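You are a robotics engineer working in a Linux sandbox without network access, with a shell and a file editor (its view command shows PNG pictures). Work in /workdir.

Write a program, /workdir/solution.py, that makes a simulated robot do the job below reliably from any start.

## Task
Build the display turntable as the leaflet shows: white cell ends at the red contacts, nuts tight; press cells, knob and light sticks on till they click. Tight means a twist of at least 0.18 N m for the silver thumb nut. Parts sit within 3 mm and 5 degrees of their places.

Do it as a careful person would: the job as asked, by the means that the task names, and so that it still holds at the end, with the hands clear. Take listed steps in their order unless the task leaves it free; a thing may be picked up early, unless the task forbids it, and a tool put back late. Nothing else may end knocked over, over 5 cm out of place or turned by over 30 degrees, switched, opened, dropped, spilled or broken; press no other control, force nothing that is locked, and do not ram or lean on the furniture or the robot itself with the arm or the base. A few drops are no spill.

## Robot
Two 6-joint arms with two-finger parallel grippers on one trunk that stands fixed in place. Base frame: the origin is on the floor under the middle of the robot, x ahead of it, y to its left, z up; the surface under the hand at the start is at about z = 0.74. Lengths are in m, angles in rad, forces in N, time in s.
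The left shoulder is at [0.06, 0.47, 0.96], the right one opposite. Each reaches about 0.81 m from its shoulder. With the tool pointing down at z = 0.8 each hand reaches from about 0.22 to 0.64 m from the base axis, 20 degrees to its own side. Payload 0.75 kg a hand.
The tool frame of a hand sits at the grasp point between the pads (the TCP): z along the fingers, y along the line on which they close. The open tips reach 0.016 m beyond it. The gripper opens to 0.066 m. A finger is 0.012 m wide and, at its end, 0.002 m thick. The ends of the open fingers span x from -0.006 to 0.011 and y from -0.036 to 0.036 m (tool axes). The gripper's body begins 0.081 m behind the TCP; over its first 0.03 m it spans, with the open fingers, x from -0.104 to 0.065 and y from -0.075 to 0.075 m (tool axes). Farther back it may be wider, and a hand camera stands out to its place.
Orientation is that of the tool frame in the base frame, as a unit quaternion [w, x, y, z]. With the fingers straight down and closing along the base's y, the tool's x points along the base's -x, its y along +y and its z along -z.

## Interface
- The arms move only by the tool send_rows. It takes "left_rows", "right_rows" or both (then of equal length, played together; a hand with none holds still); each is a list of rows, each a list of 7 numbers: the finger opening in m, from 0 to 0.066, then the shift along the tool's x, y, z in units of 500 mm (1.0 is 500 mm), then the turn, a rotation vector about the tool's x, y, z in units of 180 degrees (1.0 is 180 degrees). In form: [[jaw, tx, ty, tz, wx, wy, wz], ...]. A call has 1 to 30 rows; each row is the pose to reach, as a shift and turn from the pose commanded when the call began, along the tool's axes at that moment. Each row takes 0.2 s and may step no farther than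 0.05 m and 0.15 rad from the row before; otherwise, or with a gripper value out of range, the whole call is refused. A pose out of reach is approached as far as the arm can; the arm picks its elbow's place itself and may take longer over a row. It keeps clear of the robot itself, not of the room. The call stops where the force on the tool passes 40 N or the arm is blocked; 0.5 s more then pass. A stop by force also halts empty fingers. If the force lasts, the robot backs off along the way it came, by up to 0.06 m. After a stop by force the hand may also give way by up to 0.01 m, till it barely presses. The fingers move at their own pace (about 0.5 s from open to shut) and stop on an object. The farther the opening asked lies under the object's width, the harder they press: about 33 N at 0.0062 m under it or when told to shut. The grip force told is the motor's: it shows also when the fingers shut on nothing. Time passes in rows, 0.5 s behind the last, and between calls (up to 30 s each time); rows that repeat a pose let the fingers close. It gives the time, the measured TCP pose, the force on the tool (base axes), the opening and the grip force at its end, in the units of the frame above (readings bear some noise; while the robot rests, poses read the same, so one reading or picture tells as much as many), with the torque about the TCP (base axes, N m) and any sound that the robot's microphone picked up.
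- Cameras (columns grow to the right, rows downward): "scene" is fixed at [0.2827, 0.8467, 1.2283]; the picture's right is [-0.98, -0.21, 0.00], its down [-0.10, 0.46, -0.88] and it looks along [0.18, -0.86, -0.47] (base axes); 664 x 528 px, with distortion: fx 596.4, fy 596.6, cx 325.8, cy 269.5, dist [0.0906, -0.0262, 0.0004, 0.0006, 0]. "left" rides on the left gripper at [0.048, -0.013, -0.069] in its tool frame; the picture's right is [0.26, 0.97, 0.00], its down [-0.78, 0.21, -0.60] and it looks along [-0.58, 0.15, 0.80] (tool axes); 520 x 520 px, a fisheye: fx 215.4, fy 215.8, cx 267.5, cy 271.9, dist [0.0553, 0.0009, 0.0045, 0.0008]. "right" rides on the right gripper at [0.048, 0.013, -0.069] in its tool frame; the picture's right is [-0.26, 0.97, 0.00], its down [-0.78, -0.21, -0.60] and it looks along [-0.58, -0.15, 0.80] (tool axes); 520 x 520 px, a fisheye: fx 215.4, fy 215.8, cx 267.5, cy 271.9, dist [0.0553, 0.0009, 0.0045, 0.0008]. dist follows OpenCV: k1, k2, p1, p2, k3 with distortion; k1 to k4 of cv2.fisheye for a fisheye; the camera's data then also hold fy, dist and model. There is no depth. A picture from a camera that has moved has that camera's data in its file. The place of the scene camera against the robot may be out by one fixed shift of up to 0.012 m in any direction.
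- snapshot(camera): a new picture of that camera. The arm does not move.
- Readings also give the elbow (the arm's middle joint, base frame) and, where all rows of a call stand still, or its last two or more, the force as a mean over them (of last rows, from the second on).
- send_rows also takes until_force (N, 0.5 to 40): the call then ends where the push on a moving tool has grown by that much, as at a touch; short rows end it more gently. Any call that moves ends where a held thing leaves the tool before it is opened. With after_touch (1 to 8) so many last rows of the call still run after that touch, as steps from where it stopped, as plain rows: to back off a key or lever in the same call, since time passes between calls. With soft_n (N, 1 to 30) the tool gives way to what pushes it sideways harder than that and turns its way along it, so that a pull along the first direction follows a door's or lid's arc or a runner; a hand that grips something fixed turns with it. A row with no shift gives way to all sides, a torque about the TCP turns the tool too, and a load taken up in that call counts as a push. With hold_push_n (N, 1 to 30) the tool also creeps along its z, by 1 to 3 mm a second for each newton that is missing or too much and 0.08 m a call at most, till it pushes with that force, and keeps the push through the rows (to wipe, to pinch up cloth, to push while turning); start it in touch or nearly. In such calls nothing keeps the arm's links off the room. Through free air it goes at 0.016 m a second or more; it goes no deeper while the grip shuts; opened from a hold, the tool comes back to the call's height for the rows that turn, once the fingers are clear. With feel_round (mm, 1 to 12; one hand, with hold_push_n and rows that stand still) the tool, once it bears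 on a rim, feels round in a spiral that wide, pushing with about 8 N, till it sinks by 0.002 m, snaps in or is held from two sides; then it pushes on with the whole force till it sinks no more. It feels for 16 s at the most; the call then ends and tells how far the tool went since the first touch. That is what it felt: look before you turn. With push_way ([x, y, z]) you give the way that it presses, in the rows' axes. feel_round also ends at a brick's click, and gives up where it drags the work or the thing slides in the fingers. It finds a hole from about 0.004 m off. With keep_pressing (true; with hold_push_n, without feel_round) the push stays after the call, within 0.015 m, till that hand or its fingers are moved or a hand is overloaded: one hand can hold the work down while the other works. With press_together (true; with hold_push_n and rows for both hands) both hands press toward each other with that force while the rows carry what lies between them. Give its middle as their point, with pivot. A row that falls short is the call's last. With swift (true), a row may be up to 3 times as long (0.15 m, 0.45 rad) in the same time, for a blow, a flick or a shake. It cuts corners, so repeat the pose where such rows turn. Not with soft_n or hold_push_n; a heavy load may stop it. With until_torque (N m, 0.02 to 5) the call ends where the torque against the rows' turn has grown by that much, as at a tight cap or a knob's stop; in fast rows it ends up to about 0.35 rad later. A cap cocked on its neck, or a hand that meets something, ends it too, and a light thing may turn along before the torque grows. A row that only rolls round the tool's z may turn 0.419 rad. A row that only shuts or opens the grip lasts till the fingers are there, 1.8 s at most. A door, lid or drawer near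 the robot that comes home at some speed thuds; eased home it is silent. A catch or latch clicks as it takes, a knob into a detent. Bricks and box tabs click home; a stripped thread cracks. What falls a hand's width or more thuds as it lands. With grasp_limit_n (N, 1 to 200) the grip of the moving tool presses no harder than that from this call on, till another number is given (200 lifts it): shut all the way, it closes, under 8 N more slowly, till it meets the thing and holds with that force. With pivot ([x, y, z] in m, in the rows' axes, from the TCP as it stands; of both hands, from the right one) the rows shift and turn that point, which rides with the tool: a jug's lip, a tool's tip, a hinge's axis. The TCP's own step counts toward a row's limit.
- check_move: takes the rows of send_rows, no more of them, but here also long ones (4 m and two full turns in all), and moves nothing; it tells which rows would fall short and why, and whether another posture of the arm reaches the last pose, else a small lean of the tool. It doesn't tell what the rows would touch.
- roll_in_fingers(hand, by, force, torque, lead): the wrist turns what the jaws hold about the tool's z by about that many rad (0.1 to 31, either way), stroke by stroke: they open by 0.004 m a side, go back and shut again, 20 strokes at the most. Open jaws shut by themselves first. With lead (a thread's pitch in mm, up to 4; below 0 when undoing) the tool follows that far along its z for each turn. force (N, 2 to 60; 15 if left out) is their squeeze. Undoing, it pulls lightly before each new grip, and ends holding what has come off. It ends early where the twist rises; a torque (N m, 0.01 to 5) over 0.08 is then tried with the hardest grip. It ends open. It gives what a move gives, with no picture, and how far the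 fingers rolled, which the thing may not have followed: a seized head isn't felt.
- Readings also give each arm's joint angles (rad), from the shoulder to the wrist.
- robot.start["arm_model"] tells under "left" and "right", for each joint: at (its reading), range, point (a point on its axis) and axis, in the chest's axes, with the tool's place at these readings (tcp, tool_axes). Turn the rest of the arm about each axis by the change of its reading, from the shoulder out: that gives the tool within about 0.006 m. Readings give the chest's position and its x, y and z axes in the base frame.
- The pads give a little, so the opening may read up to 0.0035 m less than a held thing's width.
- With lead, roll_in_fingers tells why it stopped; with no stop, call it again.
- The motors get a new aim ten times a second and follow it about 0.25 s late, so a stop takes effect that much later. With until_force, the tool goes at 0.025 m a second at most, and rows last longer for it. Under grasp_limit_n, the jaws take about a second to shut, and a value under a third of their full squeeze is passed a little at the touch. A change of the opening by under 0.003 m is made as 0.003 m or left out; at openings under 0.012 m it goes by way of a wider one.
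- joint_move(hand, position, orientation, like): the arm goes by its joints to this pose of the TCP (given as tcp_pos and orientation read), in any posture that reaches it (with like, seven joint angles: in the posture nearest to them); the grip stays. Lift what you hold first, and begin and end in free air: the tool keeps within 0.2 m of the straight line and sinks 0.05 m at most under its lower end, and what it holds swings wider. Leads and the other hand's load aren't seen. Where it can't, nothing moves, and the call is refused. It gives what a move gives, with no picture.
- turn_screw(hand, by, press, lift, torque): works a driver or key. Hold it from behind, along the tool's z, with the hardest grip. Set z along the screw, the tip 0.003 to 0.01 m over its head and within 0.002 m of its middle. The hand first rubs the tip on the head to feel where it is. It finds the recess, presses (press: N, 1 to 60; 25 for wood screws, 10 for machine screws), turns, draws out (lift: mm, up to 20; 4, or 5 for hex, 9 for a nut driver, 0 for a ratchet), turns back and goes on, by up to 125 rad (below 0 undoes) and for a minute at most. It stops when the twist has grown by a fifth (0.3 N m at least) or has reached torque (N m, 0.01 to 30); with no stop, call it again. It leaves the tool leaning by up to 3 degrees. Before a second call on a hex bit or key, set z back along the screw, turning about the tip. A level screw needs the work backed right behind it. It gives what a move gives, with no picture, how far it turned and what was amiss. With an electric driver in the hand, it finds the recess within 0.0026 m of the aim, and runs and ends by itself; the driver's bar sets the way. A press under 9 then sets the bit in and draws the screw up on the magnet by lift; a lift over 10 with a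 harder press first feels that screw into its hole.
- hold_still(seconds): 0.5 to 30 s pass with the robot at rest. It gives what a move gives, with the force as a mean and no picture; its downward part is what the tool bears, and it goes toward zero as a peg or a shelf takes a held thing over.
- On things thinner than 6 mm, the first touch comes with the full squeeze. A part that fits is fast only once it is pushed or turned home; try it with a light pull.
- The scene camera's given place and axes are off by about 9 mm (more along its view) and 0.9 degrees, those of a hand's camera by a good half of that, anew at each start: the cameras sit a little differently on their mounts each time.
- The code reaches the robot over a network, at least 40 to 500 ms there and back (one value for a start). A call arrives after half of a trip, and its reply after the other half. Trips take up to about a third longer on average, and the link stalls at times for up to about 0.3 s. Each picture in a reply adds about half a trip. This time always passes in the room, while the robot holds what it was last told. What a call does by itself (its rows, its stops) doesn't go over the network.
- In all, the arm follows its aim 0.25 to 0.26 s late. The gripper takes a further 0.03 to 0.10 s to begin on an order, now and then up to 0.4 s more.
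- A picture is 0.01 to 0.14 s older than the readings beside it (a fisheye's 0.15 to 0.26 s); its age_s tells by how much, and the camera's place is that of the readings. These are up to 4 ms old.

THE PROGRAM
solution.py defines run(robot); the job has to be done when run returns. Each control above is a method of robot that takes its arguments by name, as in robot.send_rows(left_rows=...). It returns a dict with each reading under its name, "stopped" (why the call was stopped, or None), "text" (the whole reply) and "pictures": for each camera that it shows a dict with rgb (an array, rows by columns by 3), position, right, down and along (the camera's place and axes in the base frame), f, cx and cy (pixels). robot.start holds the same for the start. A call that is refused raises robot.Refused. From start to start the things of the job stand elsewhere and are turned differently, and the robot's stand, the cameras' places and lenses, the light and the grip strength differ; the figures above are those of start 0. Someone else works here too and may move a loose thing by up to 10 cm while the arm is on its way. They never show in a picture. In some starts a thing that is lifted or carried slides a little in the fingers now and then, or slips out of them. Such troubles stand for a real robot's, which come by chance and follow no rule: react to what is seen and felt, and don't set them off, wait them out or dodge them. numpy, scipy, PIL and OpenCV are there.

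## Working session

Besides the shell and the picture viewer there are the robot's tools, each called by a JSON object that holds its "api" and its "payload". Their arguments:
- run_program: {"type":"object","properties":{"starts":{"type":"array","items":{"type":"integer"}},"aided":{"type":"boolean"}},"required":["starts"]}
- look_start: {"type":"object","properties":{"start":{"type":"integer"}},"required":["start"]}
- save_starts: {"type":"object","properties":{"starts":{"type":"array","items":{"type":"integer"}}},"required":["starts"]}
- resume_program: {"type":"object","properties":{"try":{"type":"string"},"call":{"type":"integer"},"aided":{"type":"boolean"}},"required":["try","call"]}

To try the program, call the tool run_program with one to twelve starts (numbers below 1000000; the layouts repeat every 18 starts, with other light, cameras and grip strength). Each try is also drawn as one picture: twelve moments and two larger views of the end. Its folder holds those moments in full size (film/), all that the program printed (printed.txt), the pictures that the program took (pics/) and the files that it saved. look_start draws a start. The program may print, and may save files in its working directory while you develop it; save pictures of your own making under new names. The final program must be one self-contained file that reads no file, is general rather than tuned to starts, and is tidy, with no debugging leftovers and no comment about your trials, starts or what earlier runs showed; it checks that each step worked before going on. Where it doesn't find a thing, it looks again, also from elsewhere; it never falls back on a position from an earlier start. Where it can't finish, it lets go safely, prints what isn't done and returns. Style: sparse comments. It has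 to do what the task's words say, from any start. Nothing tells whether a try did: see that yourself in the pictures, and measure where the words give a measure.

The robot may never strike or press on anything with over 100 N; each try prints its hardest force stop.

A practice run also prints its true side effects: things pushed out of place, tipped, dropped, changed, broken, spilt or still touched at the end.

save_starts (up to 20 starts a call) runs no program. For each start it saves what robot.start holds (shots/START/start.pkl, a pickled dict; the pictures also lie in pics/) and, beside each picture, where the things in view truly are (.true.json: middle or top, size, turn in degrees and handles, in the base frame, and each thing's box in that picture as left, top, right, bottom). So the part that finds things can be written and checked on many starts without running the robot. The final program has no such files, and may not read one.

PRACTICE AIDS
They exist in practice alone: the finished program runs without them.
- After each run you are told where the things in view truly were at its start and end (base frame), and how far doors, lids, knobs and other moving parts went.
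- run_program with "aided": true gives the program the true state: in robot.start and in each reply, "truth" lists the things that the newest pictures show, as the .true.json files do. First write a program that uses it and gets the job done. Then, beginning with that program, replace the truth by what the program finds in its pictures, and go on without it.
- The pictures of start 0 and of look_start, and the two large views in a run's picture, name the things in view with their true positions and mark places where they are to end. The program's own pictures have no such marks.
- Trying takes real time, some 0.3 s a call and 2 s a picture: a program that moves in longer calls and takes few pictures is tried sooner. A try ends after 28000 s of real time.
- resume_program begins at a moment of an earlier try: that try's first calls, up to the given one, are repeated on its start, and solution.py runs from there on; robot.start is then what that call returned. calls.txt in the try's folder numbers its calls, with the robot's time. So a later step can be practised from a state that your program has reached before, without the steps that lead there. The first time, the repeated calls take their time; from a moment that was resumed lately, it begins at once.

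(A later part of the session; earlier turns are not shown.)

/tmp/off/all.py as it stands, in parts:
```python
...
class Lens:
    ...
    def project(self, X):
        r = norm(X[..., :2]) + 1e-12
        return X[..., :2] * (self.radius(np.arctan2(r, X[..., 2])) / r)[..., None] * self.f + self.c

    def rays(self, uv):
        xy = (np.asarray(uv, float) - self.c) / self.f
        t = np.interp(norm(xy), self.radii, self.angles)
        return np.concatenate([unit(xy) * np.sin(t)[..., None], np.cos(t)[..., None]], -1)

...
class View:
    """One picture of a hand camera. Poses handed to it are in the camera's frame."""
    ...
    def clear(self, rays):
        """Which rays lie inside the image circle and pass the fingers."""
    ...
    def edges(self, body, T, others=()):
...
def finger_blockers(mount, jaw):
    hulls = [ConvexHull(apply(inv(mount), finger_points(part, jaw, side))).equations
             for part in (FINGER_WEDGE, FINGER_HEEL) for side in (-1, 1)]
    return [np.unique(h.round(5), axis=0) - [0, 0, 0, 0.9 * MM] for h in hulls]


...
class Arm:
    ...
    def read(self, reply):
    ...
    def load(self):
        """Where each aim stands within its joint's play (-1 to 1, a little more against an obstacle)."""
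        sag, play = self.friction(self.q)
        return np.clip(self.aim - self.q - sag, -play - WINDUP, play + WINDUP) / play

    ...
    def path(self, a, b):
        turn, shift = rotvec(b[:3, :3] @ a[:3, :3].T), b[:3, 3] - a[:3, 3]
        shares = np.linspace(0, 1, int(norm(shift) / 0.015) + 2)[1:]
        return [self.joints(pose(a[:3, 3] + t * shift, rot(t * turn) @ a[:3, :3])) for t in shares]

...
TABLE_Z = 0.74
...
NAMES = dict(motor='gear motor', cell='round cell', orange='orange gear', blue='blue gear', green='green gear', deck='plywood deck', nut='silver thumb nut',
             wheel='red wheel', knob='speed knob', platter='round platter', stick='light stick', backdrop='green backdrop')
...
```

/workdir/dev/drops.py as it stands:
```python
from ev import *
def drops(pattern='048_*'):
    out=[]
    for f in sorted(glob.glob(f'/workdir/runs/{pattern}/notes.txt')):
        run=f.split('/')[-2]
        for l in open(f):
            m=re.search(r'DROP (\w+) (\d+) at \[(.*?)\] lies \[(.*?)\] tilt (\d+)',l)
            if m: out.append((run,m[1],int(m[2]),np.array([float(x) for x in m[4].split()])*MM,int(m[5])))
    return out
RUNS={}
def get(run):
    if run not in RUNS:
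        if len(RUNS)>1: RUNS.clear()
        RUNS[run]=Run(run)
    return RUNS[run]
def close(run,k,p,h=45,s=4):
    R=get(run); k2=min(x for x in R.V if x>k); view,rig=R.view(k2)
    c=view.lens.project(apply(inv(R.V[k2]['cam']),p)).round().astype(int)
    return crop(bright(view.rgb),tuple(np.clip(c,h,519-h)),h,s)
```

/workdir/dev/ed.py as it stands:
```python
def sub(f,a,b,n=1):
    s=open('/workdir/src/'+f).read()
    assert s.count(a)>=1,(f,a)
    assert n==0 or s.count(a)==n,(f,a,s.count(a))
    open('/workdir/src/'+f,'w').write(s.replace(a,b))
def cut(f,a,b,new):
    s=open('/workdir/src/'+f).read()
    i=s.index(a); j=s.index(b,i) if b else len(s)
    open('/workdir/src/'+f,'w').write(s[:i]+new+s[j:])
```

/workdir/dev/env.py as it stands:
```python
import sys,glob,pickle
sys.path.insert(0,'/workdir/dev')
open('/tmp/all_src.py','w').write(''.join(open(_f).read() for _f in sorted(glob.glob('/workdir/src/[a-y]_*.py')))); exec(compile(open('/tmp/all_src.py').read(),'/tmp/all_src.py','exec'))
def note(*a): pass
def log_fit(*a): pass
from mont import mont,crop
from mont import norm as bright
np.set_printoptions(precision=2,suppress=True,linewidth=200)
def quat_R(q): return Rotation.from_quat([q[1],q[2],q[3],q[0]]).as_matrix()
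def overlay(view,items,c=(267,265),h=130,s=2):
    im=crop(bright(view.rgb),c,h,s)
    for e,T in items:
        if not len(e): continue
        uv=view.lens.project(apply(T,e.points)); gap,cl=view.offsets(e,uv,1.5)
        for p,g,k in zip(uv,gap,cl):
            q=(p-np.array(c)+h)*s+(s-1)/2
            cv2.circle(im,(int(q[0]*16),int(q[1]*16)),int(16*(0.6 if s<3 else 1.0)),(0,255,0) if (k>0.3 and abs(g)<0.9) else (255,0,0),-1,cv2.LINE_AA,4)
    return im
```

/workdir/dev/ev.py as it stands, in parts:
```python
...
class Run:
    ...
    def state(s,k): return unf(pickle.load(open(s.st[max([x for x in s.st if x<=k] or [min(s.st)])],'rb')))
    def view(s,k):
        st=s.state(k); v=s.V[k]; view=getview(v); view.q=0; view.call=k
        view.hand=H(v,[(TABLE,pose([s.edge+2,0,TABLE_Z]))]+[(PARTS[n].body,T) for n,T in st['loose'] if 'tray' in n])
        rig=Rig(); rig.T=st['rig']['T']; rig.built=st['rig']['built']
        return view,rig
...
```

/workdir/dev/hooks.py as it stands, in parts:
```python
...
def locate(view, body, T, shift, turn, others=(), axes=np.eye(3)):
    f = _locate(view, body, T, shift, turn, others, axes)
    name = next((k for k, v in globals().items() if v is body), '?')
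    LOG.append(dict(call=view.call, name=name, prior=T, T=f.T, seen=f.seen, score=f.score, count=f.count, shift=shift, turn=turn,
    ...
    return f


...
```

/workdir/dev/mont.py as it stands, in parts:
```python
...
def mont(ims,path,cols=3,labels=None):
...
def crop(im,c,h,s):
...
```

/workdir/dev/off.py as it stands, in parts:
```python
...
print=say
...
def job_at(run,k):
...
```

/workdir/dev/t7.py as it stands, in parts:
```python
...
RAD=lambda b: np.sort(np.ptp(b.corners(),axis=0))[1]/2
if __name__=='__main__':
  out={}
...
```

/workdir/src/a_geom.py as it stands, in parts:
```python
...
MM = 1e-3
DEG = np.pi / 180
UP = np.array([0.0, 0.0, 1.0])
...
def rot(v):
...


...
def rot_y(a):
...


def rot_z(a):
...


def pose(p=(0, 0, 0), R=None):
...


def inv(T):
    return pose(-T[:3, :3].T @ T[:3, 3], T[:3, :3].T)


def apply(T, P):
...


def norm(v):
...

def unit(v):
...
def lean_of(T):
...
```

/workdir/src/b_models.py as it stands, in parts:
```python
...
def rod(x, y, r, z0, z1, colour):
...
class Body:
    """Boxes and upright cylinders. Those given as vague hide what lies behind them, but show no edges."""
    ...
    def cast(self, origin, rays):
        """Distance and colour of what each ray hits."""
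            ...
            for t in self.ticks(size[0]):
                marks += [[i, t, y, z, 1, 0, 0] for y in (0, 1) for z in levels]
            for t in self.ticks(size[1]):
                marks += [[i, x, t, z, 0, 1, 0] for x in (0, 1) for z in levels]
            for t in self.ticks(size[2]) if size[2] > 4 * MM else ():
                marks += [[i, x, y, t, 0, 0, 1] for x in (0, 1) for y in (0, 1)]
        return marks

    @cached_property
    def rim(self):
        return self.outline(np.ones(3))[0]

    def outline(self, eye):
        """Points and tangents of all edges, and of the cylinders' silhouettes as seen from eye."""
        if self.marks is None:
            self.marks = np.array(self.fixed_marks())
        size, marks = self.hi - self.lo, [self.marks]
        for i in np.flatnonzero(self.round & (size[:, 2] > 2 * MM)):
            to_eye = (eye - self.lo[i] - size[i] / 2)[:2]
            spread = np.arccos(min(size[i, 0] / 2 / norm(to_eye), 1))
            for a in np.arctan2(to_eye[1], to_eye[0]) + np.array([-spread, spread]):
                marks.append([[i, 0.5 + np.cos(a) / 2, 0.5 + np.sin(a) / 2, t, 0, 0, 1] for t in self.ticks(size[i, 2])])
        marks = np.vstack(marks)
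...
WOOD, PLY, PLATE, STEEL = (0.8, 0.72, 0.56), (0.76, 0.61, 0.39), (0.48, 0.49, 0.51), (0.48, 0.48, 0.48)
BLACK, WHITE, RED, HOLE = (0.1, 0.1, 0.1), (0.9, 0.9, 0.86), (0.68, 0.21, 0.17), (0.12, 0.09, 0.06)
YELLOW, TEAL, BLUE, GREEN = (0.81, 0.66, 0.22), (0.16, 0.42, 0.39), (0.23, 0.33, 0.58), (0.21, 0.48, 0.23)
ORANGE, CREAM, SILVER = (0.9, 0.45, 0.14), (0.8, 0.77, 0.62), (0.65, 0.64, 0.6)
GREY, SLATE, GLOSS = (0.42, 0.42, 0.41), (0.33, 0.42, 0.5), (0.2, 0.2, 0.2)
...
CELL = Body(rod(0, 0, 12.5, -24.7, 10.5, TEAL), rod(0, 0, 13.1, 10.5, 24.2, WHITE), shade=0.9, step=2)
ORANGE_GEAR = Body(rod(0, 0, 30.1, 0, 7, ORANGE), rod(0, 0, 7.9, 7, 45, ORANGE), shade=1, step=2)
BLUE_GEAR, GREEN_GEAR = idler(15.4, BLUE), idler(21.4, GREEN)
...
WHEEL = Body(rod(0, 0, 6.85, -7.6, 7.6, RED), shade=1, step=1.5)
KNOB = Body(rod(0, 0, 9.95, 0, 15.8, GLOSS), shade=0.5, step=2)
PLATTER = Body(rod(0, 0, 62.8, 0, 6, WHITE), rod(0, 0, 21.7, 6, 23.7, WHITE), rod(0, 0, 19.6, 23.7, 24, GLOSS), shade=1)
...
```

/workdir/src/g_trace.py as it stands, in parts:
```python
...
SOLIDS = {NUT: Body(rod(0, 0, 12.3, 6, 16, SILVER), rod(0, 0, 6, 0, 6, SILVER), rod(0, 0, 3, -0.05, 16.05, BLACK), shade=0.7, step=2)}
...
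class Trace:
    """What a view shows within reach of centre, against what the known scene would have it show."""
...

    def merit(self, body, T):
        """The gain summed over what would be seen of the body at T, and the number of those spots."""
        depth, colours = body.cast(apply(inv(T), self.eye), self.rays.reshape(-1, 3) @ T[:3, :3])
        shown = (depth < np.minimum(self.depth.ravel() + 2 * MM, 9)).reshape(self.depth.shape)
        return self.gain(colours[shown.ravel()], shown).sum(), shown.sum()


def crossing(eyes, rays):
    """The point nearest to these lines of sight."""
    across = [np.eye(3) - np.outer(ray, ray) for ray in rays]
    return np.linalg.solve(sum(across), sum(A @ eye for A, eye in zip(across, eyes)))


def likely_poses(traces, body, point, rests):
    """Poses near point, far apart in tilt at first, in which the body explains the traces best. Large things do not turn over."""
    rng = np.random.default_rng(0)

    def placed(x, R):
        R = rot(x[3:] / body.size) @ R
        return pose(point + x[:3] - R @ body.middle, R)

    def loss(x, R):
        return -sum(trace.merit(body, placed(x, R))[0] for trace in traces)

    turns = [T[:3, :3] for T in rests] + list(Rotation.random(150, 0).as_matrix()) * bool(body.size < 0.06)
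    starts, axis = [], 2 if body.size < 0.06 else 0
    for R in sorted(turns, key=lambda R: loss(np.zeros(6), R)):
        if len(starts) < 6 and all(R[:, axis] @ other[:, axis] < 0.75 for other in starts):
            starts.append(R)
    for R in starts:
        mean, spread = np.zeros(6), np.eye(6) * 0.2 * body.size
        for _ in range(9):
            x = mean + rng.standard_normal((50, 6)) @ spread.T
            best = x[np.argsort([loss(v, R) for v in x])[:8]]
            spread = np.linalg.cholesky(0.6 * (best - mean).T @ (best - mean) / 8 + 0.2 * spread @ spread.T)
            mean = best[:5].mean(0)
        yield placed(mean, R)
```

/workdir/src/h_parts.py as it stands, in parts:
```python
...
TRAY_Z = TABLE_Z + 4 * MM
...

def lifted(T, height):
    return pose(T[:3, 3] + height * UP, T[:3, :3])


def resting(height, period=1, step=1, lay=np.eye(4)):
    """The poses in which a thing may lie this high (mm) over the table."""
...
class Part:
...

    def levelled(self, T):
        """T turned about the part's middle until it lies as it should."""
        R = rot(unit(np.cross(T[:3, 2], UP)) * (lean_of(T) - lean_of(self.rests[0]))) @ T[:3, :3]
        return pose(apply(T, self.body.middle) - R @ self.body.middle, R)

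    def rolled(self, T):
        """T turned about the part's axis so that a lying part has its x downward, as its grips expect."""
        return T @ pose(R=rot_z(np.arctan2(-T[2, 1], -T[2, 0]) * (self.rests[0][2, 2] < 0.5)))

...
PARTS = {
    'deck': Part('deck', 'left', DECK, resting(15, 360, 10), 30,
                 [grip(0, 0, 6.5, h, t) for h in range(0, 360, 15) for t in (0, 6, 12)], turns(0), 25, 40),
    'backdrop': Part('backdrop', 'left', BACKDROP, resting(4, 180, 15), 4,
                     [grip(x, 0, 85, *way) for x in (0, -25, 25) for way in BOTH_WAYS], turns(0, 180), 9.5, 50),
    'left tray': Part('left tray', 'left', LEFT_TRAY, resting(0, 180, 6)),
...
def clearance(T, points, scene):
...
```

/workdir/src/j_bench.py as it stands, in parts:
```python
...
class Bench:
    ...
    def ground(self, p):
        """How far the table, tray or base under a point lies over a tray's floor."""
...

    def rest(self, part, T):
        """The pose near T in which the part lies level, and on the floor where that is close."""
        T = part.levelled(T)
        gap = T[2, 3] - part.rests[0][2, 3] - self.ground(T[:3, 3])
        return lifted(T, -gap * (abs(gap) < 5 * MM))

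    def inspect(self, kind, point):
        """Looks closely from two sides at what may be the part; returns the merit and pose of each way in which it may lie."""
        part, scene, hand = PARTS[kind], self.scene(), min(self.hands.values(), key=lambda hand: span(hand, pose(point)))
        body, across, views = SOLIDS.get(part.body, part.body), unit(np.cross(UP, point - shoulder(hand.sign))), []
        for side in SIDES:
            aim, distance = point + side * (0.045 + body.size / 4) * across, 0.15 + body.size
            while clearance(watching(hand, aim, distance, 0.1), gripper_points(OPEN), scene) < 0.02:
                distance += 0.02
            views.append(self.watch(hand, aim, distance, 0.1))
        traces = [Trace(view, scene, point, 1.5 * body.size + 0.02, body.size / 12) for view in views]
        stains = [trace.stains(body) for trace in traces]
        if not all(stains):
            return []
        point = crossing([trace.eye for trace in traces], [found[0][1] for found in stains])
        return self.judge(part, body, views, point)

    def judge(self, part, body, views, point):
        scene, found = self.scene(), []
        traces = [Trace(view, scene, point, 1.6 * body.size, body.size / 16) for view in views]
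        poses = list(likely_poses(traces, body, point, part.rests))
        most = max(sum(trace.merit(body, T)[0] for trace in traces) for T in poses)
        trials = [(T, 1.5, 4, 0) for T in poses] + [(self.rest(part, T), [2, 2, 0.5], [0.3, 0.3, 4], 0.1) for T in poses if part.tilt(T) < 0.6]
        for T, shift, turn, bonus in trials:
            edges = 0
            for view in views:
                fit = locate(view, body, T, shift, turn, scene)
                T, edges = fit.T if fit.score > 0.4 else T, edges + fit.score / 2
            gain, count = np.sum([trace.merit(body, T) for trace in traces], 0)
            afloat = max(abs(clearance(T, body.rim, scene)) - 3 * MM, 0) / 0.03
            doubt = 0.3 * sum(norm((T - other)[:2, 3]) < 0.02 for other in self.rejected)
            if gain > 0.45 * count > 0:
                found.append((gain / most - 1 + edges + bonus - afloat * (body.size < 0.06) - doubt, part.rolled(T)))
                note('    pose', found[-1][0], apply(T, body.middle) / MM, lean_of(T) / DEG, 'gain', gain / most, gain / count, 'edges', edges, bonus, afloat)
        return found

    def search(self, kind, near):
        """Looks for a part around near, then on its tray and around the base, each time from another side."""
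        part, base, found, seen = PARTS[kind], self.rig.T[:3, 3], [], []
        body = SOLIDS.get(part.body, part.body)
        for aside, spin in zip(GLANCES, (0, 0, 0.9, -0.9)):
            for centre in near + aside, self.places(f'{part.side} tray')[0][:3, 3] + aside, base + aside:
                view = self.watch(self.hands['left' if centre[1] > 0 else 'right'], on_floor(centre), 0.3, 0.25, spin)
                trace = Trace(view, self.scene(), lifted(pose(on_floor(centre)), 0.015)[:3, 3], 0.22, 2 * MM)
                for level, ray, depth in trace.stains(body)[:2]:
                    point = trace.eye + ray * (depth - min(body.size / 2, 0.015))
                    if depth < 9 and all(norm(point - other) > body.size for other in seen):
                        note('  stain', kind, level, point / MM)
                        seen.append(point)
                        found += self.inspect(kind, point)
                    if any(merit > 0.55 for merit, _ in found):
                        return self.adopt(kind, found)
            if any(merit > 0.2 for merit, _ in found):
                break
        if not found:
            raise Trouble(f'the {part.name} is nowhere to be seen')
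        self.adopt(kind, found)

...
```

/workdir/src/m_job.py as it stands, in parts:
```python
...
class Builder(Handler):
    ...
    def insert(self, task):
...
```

```bash
cd /workdir; grep -n -E "found knob" runs/049_start21/notes.txt | head -3 | cut -c1-120; awk '/case knob/,/FAILED knob/' runs/049_start21/notes.txt | grep -E "stain|pinch|gripped|stopped" | sed 's/stain knob//' | awk '{printf "%s %s%s,%s,%s | ", $1,$2,$3,$4,$5}' | cut -c1-1500; echo; grep -o '"name": "[^"]*"' -h shots/21/pics/*.true.json | sort | uniq -c | sort -k1,1n | head -12; cd dev; cat > a_tmp.py <<'E'
from ev import *
ims=[];labs=[]
def cl(run,k,p,h=30):
    R=get(run); k=min(x for x in R.V if x>=k); view,_=R.view(k); c=view.lens.project(apply(inv(R.V[k]['cam']),p)).round().astype(int)
    ims.append(crop(bright(view.rgb),tuple(c),h,120/h)); labs.append(f'{run[-2:]}:{k}')
from drops import get
for run,kind in (('049_start20','knob'),('049_start22','knob'),('049_start23','knob'),('049_start23','stick')):
    A=[(int(l.split('@')[0]),np.array([float(x) for x in re.search(r'\[(.*?)\]',l)[1].split()])*MM) for l in open(f'/workdir/runs/{run}/notes.txt') if f'ADOPT {kind}' in l][:3]
    for k,p in A:
        R=get(run); ks=[x for x in sorted(R.V) if x<=k]
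        near=sorted([x for x in ks[-16:]],key=lambda x:norm(R.V[x]['cam'][:3,3]-p))[:2]
        for x in sorted(near): cl(run,x,p,30 if kind=='knob' else 60)
mont(ims,'/workdir/dev/m1.png',6,labs)
E
python3 a_tmp.py
```

```text
15:61@119 found knob 1.26@394,-268,744
209:479@802 found knob 0.20@340,99,735 0.04@322,114,733
238:537@912 found knob 0.34@576,-303,750 0.11@367,131,750
385@646 1.41[304.1,-180.6,760.0] | 391@652 1.25[352.8,-240.8,751.6] | 404@678 0.77[318.5,118.8,757.2] | 410@685 0.758[338.3,100.9,757.1] | 423@707 0.864[733.0,-6.6,744.6] | 429@716 0.824[749.3,-430.4,744.8] | 450@752 0.795[348.2,153.0,756.8] | 460@771 1.59[427.0,-558.6,746.3] | 473@794 0.551[355.9,136.0,756.8] | 482@816 0.821[319.3,117.2,756.9] | 488@823 0.663[347.1,147.0,756.9] | 498@845 1.26[305.8,-179.2,758.7] | 508@862 0.747[340.3,100.9,757.0] | 521@883 0.638[358.6,-237.8,751.8] | 527@890 0.366[557.3,-325.0,751.1] | 541@921 0.773[579.6,-300.3,751.5] | 547@928 0.612[762.2,-467.2,745.3] | 556@942 1.17[305.8,-179.2,758.6] | 566@961 0.754[318.5,118.8,757.2] | 572@968 0.753[338.4,100.9,757.0] | 582@990 0.415[777.2,-221.2,746.1] | 591@1002 0.718[700.9,-353.2,745.5] | 597@1010 0.639[358.6,-237.8,751.8] | 607@1032 0.736[348.9,150.5,757.1] | 617@1050 0.745[694.9,-265.2,745.9] | 630@1075 0.778[366.1,133.0,756.5] | 640@1093 1.37[549.5,-565.1,746.7] | 646@1102 1.3[526.8,-583.7,746.7] | 662@1131 0.79[337.7,100.1,756.5] | 668@1138 0.769[319.8,116.1,756.7] | 678@1157 1.08[304.9,-179.1,752.1] | 691@1173 0.789[350.0,147.9,757.2] | 697@1180 0.782[365.9,134.0,757.1] | 707@1203 0.757[673.5,-187.6,745.9] | 713@1211 0.722[704.8,-243.5,745.7] | 730@1240 0.543[348.0,-230.6,751.8] | 739@1260 pinchknob,right,tilt | 743@1265 gripped[-0.8,-0.6,-1.5] | 755@1289 1.5[387.1,-117.5,751.5] | 761@1296 0.762[328.1,105.9,754.6]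 | 772@1322 1.11[305.0,-179.2,752.5] | 786@1348 pinchknob,right,tilt | 790@1354 gr

      3 "name": "blue gear"
      3 "name": "gear motor"
      3 "name": "green backdrop"
      3 "name": "green gear"
      3 "name": "orange gear"
      3 "name": "plywood deck"
      3 "name": "round platter"
      3 "name": "turntable base"
      6 "name": "round cell"
      6 "name": "silver thumb nut"
     12 "name": "red wheel"
```

View /workdir/dev/m1.png

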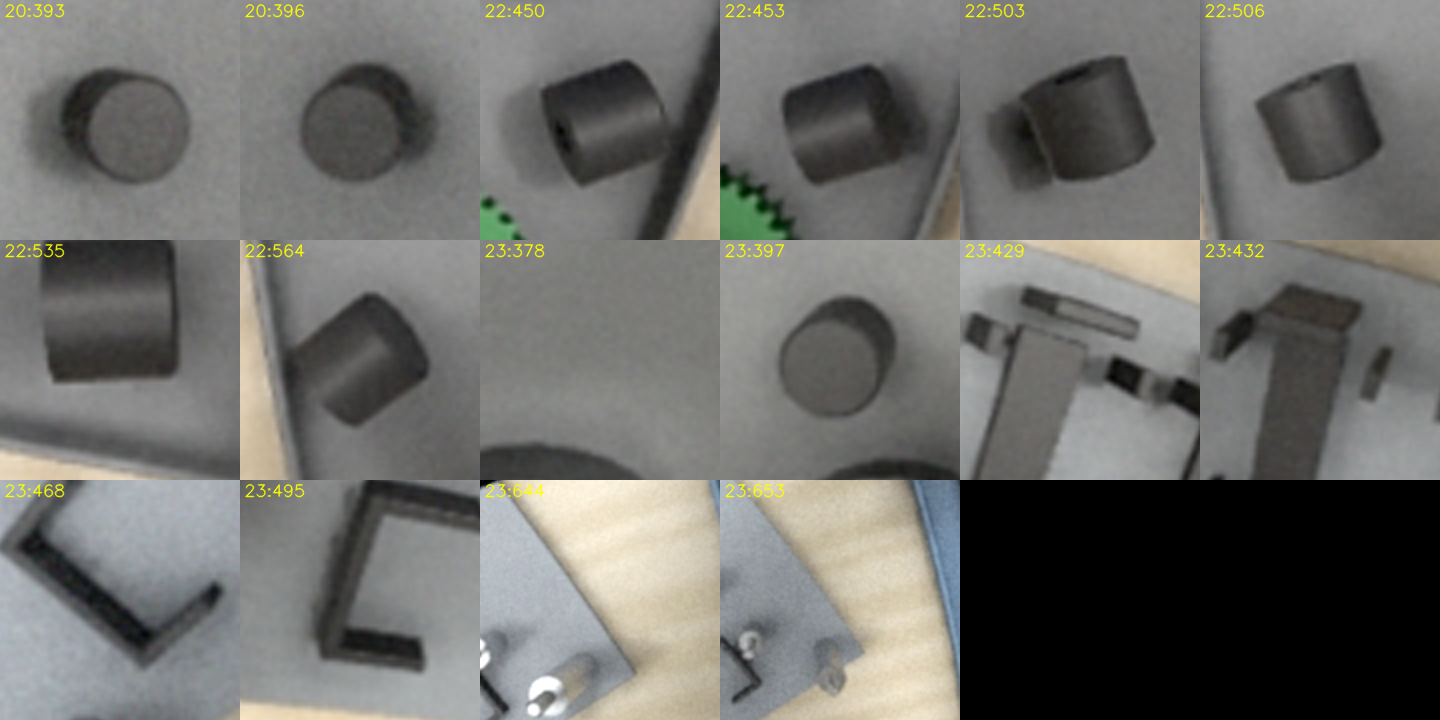

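View /workdir/runs/049_start21/film.png

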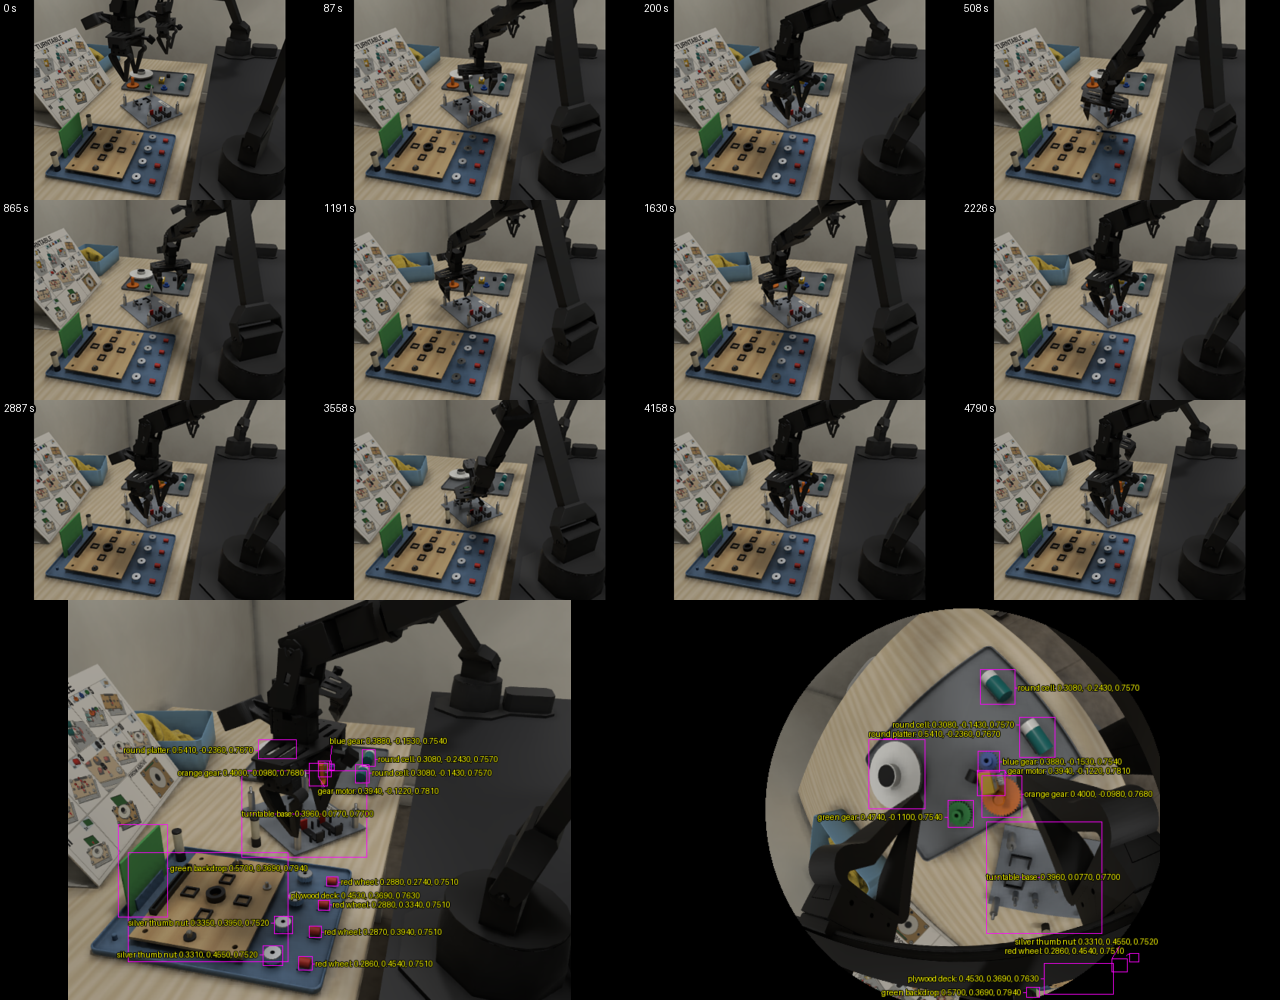

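```bash
cd /workdir/dev; cat > mkds.py <<'E'
"""two-view inspections of drop runs -> /workdir/dev/insp.pkl"""
from off import *
import ev
out=pickle.load(open('/workdir/dev/insp.pkl','rb')) if os.path.exists('/workdir/dev/insp.pkl') else []
for run in sys.argv[1:]:
    out=[o for o in out if o['run']!=run]
    R=ev.Run(run); ks=sorted(R.V); L=open(R.dir+'/notes.txt').read().split('\n'); seen=[]
    for l in L:
        m=re.match(r'(\d+)@\d+\s+stain (\w+) (\S+) \[(.*?)\]',l)
        if not m: continue
        k,kind,p=int(m[1]),m[2],np.array([float(x) for x in m[4].split()])*MM
        vs=[x for x in ks if x>k][:2]
        if len(vs)<2 or vs[1]>k+12: continue
        ts=[t for x in vs+[k] for t in R.V[x]['truth'] if t['name']==NAMES[kind] and norm((np.array(t['centre'])-p)[:2])<0.018+PARTS[kind].body.size*0.5]
        t=ts[0] if ts else None
        key=(kind,t and t['tilt'],np.array(t['centre']) if t else p)
        if sum(a==key[0] and b==key[1] and norm(c-key[2])<0.008 for a,b,c in seen)>=1: continue
        seen.append(key)
        st=max(x for x in R.st if x<=k); s=R.state(st)
        out.append(dict(run=run,k=k,kind=kind,p=p,level=float(m[3]),truth=t,views=[{a:b for a,b in R.V[x].items() if a!='truth'} for x in vs],state=st))
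pickle.dump(out,open('/workdir/dev/insp.pkl','wb'))
import collections; print(collections.Counter((o['kind'],bool(o['truth'])) for o in out))
E
python3 mkds.py 049_start20 049_start21 049_start22 049_start23; cat > ins.py <<'E'
from off import *
from mont import mont,crop
from mont import norm as bright
from env import overlay
D=pickle.load(open('/workdir/dev/insp.pkl','rb'))
class H:
    def __init__(s,v,setting): s.c,s.mount,s.setting,s.width=v['cam'],v['mount'],setting,v['w']
    def camera(s,q): return s.c
def case(o):
    job=job_at(o['run'],o['state']); views=[]
    for v in o['views']:
        pic=dict(v['pic']); pic['rgb']=cv2.imdecode(pic['rgb'],1); view=View(pic,finger_blockers(v['mount'],v['w'])); view.q=view.call=0
        view.hand=H(v,job.hands['left'].setting); views.append(view)
    return job,views
def tile(view,p,body,T=None,px=150):
    back=inv(view.hand.c); c=view.lens.project(apply(back,p)).round().astype(int); h=int(np.clip(body.size/MM*1.9,26,120))
    return cv2.resize(overlay(view,[] if T is None else [(view.edges(body,back@T),back@T)],tuple(c),h,120/h),(px,px),interpolation=cv2.INTER_AREA)
if __name__=='__main__':
    ims=[];labs=[]
    for i,o in enumerate(D):
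        if o['kind'] in sys.argv[1:] and not o['truth']:
            job,views=case(o); ims.append(tile(views[0],o['p'],PARTS[o['kind']].body,px=110)); labs.append(f"{i}")
    mont(ims,'/workdir/dev/m1.png',13,labs)
E
python3 ins.py knob stick nut
```

```text
Counter({('knob', False): 66, ('motor', False): 38, ('motor', True): 23, ('nut', False): 19, ('stick', False): 15, ('nut', True): 11, ('orange', True): 11, ('blue', True): 7, ('green', True): 5, ('wheel', True): 5, ('cell', True): 4, ('blue', False): 3, ('orange', False): 1})
```

View /workdir/dev/m1.png

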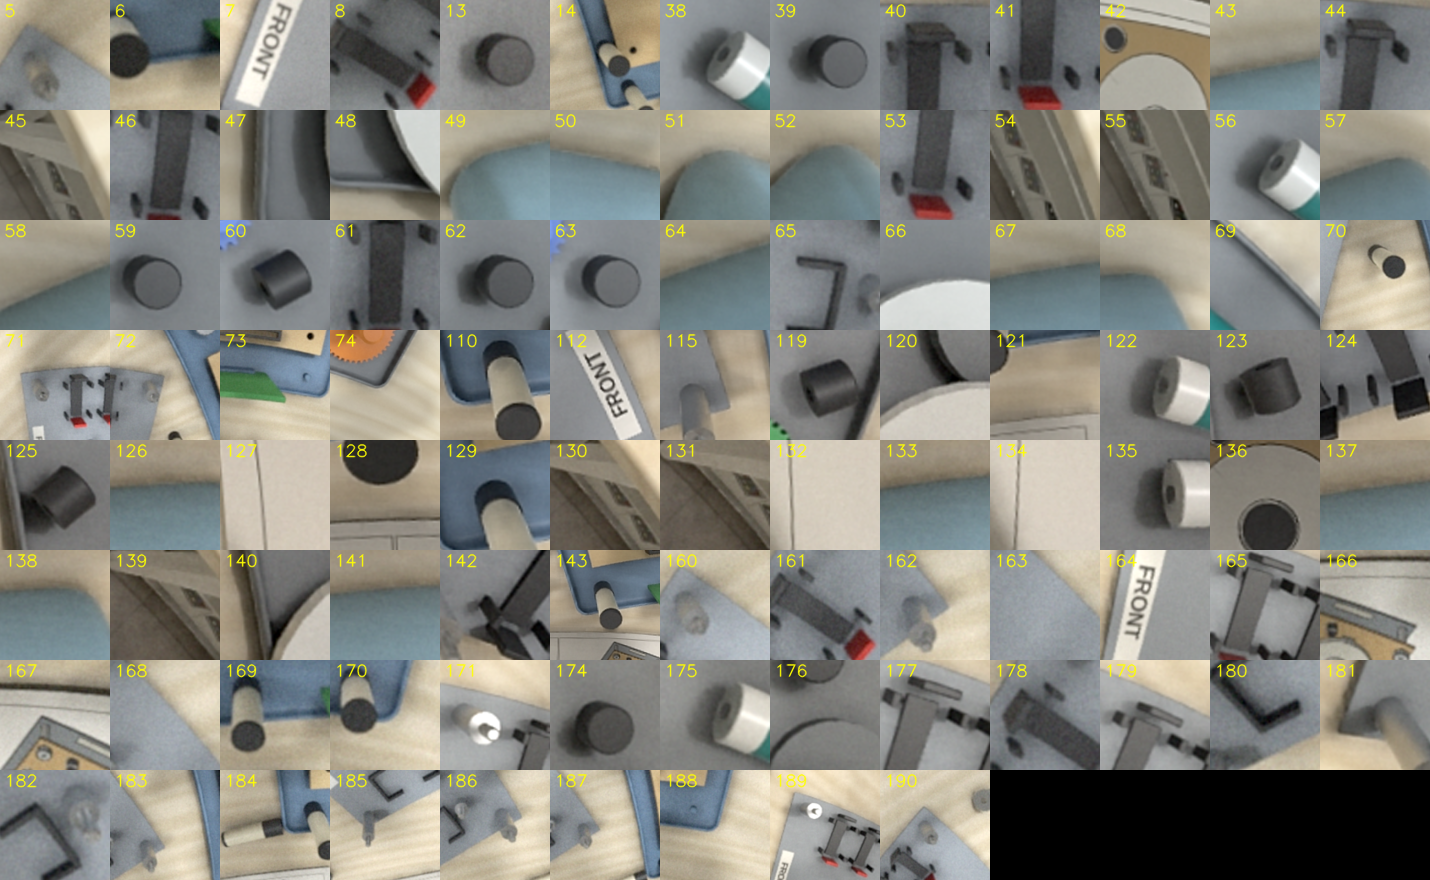

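```bash
cd /workdir; python3 - <<'E'
import sys; sys.path.insert(0,'dev')
from ed import *
sub('b_models.py',"BLACK, WHITE, RED, HOLE = (0.1, 0.1, 0.1)","BLACK, WHITE, RED, HOLE = (0.14, 0.14, 0.14)")
sub('b_models.py',"rod(0, 0, 7.9, 7, 45, ORANGE), shade=1","rod(0, 0, 7.9, 7, 45, ORANGE), rod(0, 0, 3.25, -0.05, 0, BLACK), shade=1")
sub('b_models.py',"KNOB = Body(rod(0, 0, 9.95, 0, 15.8, GLOSS), shade","KNOB = Body(rod(0, 0, 9.95, 0, 15.8, GLOSS), rod(0, 0, 3, -0.05, 0, (0.03, 0.03, 0.03)), shade")
sub('b_models.py','''    @cached_property
    def rim(self):''','''    @cached_property
    def centroid(self):
        volumes = np.prod(self.hi - self.lo, axis=1)
        return volumes @ (self.lo + self.hi) / 2 / volumes.sum()

    @cached_property
    def rim(self):''')
cut('g_trace.py','    def merit(self','def crossing','''    def merit(self, body, T):
        """The gain summed over what would be seen of the body at T, and the number of those spots."""
        way = apply(T, body.middle) - self.eye
        near = (self.rays @ unit(way) > np.sqrt(1 - min(body.size / norm(way), 1) ** 2)) & (self.depth > 0)
        depth, colours = body.cast(apply(inv(T), self.eye), self.rays[near] @ T[:3, :3])
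        near[near] = shown = depth < np.minimum(self.depth[near] + 2 * MM, 9)
        return self.gain(colours[shown], near).sum(), shown.sum()


''')
cut('g_trace.py','def likely_poses',None,'''def stable_tilts(body):
    """The tilts in which a round body stays lying on a flat floor."""
    tilts = np.arange(-2, 183) * DEG
    heights = [-((body.rim - body.centroid) @ rot_y(tilt)[2]).min() for tilt in tilts]
    return [tilts[i] for i in range(2, 183) if heights[i] <= min(heights[max(i - 9, 0):i + 10])]


def improved(loss, T, body, shift, turn):
    """The pose of least loss near T, within about this shift (a share of the body's size) and turn."""
    rng, centre, mean, spread = np.random.default_rng(0), apply(T, body.centroid), np.zeros(6), np.eye(6)

    def moved(x):
        R = rot(x[3:] * turn) @ T[:3, :3]
        return pose(centre + x[:3] * shift * body.size - R @ body.centroid, R)

    for _ in range(8):
        x = mean + rng.standard_normal((45, 6)) @ spread.T
        best = x[np.argsort([loss(moved(v)) for v in x])[:7]]
        spread = np.linalg.cholesky(0.6 * (best - mean).T @ (best - mean) / 7 + 0.2 * spread @ spread.T)
        mean = best[:4].mean(0)
    return moved(mean)


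def likely_poses(traces, body, point, rests, floor):
    """Poses near point in which the body explains the traces best: flat on the floor, or propped in any way.

    Each comes with whether it is a flat one. Large things are taken not to turn over."""
    def sunk(T):
        return floor - apply(T, body.rim)[:, 2].min()

    def loss(T):
        return -sum(trace.merit(body, T)[0] for trace in traces) * (1 - max(sunk(T) - 2 * MM, 0) / 0.03)

    def placed(R, flat):
        T = pose(point - R @ body.centroid, R)
        return lifted(T, sunk(T) if flat else max(sunk(T), 0))

    small, starts = body.size < 0.06, []
    for tilt in (stable_tilts(body) if body.round.all() else [0]) if small else ():
        T = min((placed(rot_z(a * DEG) @ rot_y(tilt), True) for a in range(0, 360, 15)), key=loss)
        yield improved(loss, T, body, np.array([0.2, 0.2, 0.02]), np.array([0, 0, 0.25])), True
    turns = [T[:3, :3] for T in rests] + list(Rotation.random(200, 0).as_matrix()) * bool(small)
    for T in sorted((placed(R, False) for R in turns), key=loss):
        if len(starts) < 5 and all(norm((T - other)[:3, 2 if body.round.all() else slice(3)].ravel()) > 0.7 for other in starts):
            starts.append(T)
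            yield improved(loss, T, body, 0.18, 0.2), False
''')
cut('j_bench.py','    def rest(self','    def inspect','')
cut('j_bench.py','        traces = [Trace(view, scene, point, 1.5','    def search','''        return self.judge(part, body, views, point)

    def judge(self, part, body, views, point):
        scene, found = self.scene(), []
        traces = [Trace(view, scene, point, 1.5 * body.size + 0.015, body.size / 12) for view in views]
        stains = [trace.stains(body) for trace in traces]
        if not all(stains):
            return []
        point = crossing([trace.eye for trace in traces], [stain[0][1] for stain in stains])
        if point[2] < TABLE_Z - 0.01:
            return []
        poses = list(likely_poses(traces, body, point, part.rests, TRAY_Z + self.ground(point)))
        most = max(sum(trace.merit(body, T)[0] for trace in traces) for T, _ in poses)
        for T, flat in poses if most > 0 else ():
            level = flat and part.tilt(T) < 3 * DEG
            face, shift, turn = (part.body if level else body), *(([1.5, 1.5, 0.5], [0.5, 0.5, 4]) if flat else (1.5, 4))
            for view in views:
                fit = locate(view, face, T, shift, turn, scene)
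                T = fit.T if fit.score > 0.4 else T
            edges = np.mean([locate(view, face, T, 0.6, 1, scene).score for view in views])
            gain, count = np.sum([trace.merit(body, T) for trace in traces], 0)
            afloat = max(abs(clearance(T, body.rim, scene)) - 3 * MM, 0) / 0.03 * (body.size < 0.06)
            doubt = 0.3 * sum(norm((T - other)[:2, 3]) < 0.02 for other in self.rejected)
            found.append((gain / most - 1 + edges + 0.08 * flat + 0.05 * level - afloat - doubt, part.rolled(T)))
            log_pose(found[-1][0], T, gain / most, gain / (count + 1), edges, flat, level, afloat)
        return found

''')
cut('h_parts.py','    def levelled','    def rolled','')
# lifted is needed earlier
sub('h_parts.py','''def lifted(T, height):
    return pose(T[:3, 3] + height * UP, T[:3, :3])


''','')
sub('a_geom.py','''def inv(T):''','''def lifted(T, height):
    return pose(T[:3, 3] + height * UP, T[:3, :3])


def inv(T):''')
E
cat >> dev/hooks.py <<'E'


POSES = []


def log_pose(*a):
    POSES.append(a)
E
echo "def log_pose(*a): pass" >> dev/env.py
cd dev; cat > t10.py <<'E'
"""judge on the recorded inspections -> res.pkl"""
from ins import *
import multiprocessing as mp
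LAB={13:0,39:0,59:0,62:0,63:0,174:0,60:90,119:90,123:90,125:90,14:0,70:0,143:0,184:90}
def true_tilt(i):
    o=D[i]
    if o['truth']: return None if o['kind']=='cell' else o['truth']['tilt']
    return LAB.get(i,-1)
def one(i):
    o=D[i]; job,views=case(o); part=PARTS[o['kind']]; body=SOLIDS.get(part.body,part.body); POSES.clear(); job.rejected=[]; t=time.time()
    job.judge(part,body,views,o['p'])
    return i,sorted(POSES,key=lambda p:-p[0]),time.time()-t
def inside(o): return o['p'][0]<0.68 and abs(o['p'][1])<0.5
if __name__=='__main__':
    kinds=sys.argv[1].split(','); neg=int(sys.argv[2]) if len(sys.argv)>2 else 0
    I=[i for i,o in enumerate(D) if (o['kind'] in kinds or kinds==['all']) and (true_tilt(i)!=-1 or neg and inside(o) and i%neg==0)]
    with mp.Pool(2) as P: res=P.map(one,I,1)
    old=pickle.load(open('/workdir/dev/res.pkl','rb')) if os.path.exists('/workdir/dev/res.pkl') else {}
    old.update({i:ps for i,ps,_ in res}); pickle.dump(old,open('/workdir/dev/res.pkl','wb'))
    for kind in PARTS:
        out=[];ng=[]
        for i,ps,t in res:
            if D[i]['kind']!=kind: continue
            tt=true_tilt(i)
            if tt==-1: ng.append(f'{i}:{ps[0][0]:.2f}g{ps[0][3]:.1f}' if ps else '-'); continue
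            if not ps: out.append(f'{i}:{tt}>NONE'); continue
            got=lean_of(ps[0][1])/DEG; err=abs(got-(90 if tt is None else tt))
            if kind=='wheel': err=min(err,abs(180-got-tt))
            out.append(f"{i}:{tt}>{got:.0f}{'!!' if err>15 else ''} {ps[0][0]:.2f}g{ps[0][3]:.1f}")
        if out or ng: print(kind,' | '.join(out),' NEG',' '.join(ng))
    print('time',np.mean([t for *_,t in res]))
E
python3 -c "
from env import *
for k,p in PARTS.items():
    b=SOLIDS.get(p.body,p.body)
    if b.round.all(): print(k,(np.array(stable_tilts(b))/DEG).round(),end='; ')"; export OMP_NUM_THREADS=1; time python3 t10.py all 3
```

```text
nut [  0.  43.  90. 180.]; wheel [  0.  90. 180.]; stick [  0.  91. 180.]; platter [  0. 180.]; orange [  0. 120. 180.]; blue [  0. 120. 180.]; green [  0. 137. 180.]; cell [  0.  89. 180.]; knob [  0.  90. 180.]; nut 4:28>0!! 0.38g0.9 | 9:0>NONE | 10:0>0 1.00g1.1 | 11:90>0!! 0.91g1.0 | 35:30>34 0.75g1.2 | 36:0>0 1.11g1.3 | 111:47>92!! 0.28g1.1 | 113:180>180 0.94g1.2 | 114:90>90 0.40g0.6 | 116:0>0 0.93g1.1 | 172:47>97!! 0.24g0.4  NEG - 162:0.21g0.3 165:-0.15g0.2 168:-0.29g0.2 171:0.08g0.1
wheel 12:90>90 0.90g1.8 | 37:90>90 0.98g1.8 | 117:0>0 0.99g1.8 | 118:90>90 1.10g1.9 | 173:90>119!! 0.76g1.8  NEG 
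stick 14:0>0 0.89g0.9 | 70:0>0 0.32g0.1 | 143:0>1 1.06g0.9 | 184:90>96 -0.55g0.3  NEG - 183:-0.30g0.3 186:0.01g0.4 -
orange 15:0>0 0.83g1.8 | 17:0>0 0.94g1.8 | 75:0>0 0.91g1.6 | 76:124>121 0.92g1.8 | 77:20>20 0.82g1.8 | 78:0>5 0.80g1.6 | 79:24>26 0.86g1.8 | 80:25>24 0.85g1.8 | 81:0>5 0.91g1.7 | 144:0>0 1.09g1.7 | 191:0>0 0.96g1.8  NEG 
motor 18:90>159!! 0.39g1.0 | 23:0>164!! 0.63g0.8 | 24:0>0 0.96g1.3 | 25:90>88 0.45g1.2 | 82:124>159!! 0.43g1.2 | 83:0>139!! 0.26g0.6 | 89:90>140!! 0.32g1.0 | 91:167>NONE | 96:90>128!! 0.03g1.1 | 145:127>155!! 0.41g1.1 | 148:112>123 0.35g1.0 | 151:167>NONE | 152:0>0 0.96g1.3 | 153:90>91 0.51g1.2 | 156:0>176!! 0.59g0.8 | 192:90>140!! 0.34g1.1 | 193:167>164 0.78g2.0 | 194:90>115!! 0.40g1.0 | 198:0>0 0.99g1.3 | 199:90>91 0.49g1.2 | 203:0>0 1.01g1.2 | 205:90>161!! 0.40g1.0 | 207:167>166 0.85g2.0  NEG - 84:0.33g0.8 - - 99:-0.18g0.7 102:-0.05g0.9 105:-0.03g0.7 147:0.30g1.1 - - - 204:-0.01g0.4
blue 2:0>0 0.93g1.6 | 30:0>0 0.93g1.6 | 31:84>86 0.42g1.5 | 34:0>0 0.94g1.6 | 108:90>89 0.61g1.5 | 109:0>0 1.04g1.6 | 159:0>0 0.97g1.7  NEG - -
green 1:0>0 0.95g1.5 | 28:21>22 0.76g1.8 | 29:0>0 0.98g1.7 | 107:0>0 0.95g1.7 | 158:0>0 0.98g1.7  NEG 
cell 0:None>89 0.81g1.2 | 27:None>89 0.88g1.4 | 106:None>89 0.88g1.3 | 157:None>89 0.90g1.4  NEG 
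knob 13:0>NONE | 39:0>NONE | 59:0>NONE | 60:90>45!! 0.57g1.1 | 62:0>NONE | 63:0>NONE | 119:90>90 0.53g1.0 | 123:90>29!! 0.61g1.1 | 125:90>90 0.59g1.1 | 174:0>0 0.90g1.1  NEG - - - - - 129:-0.26g0.1 - 177:0.43g0.1 180:-0.01g1.0
time 3.7164605174745833
real	3m32.954s
user	6m51.517s
sys	0m3.323s
```

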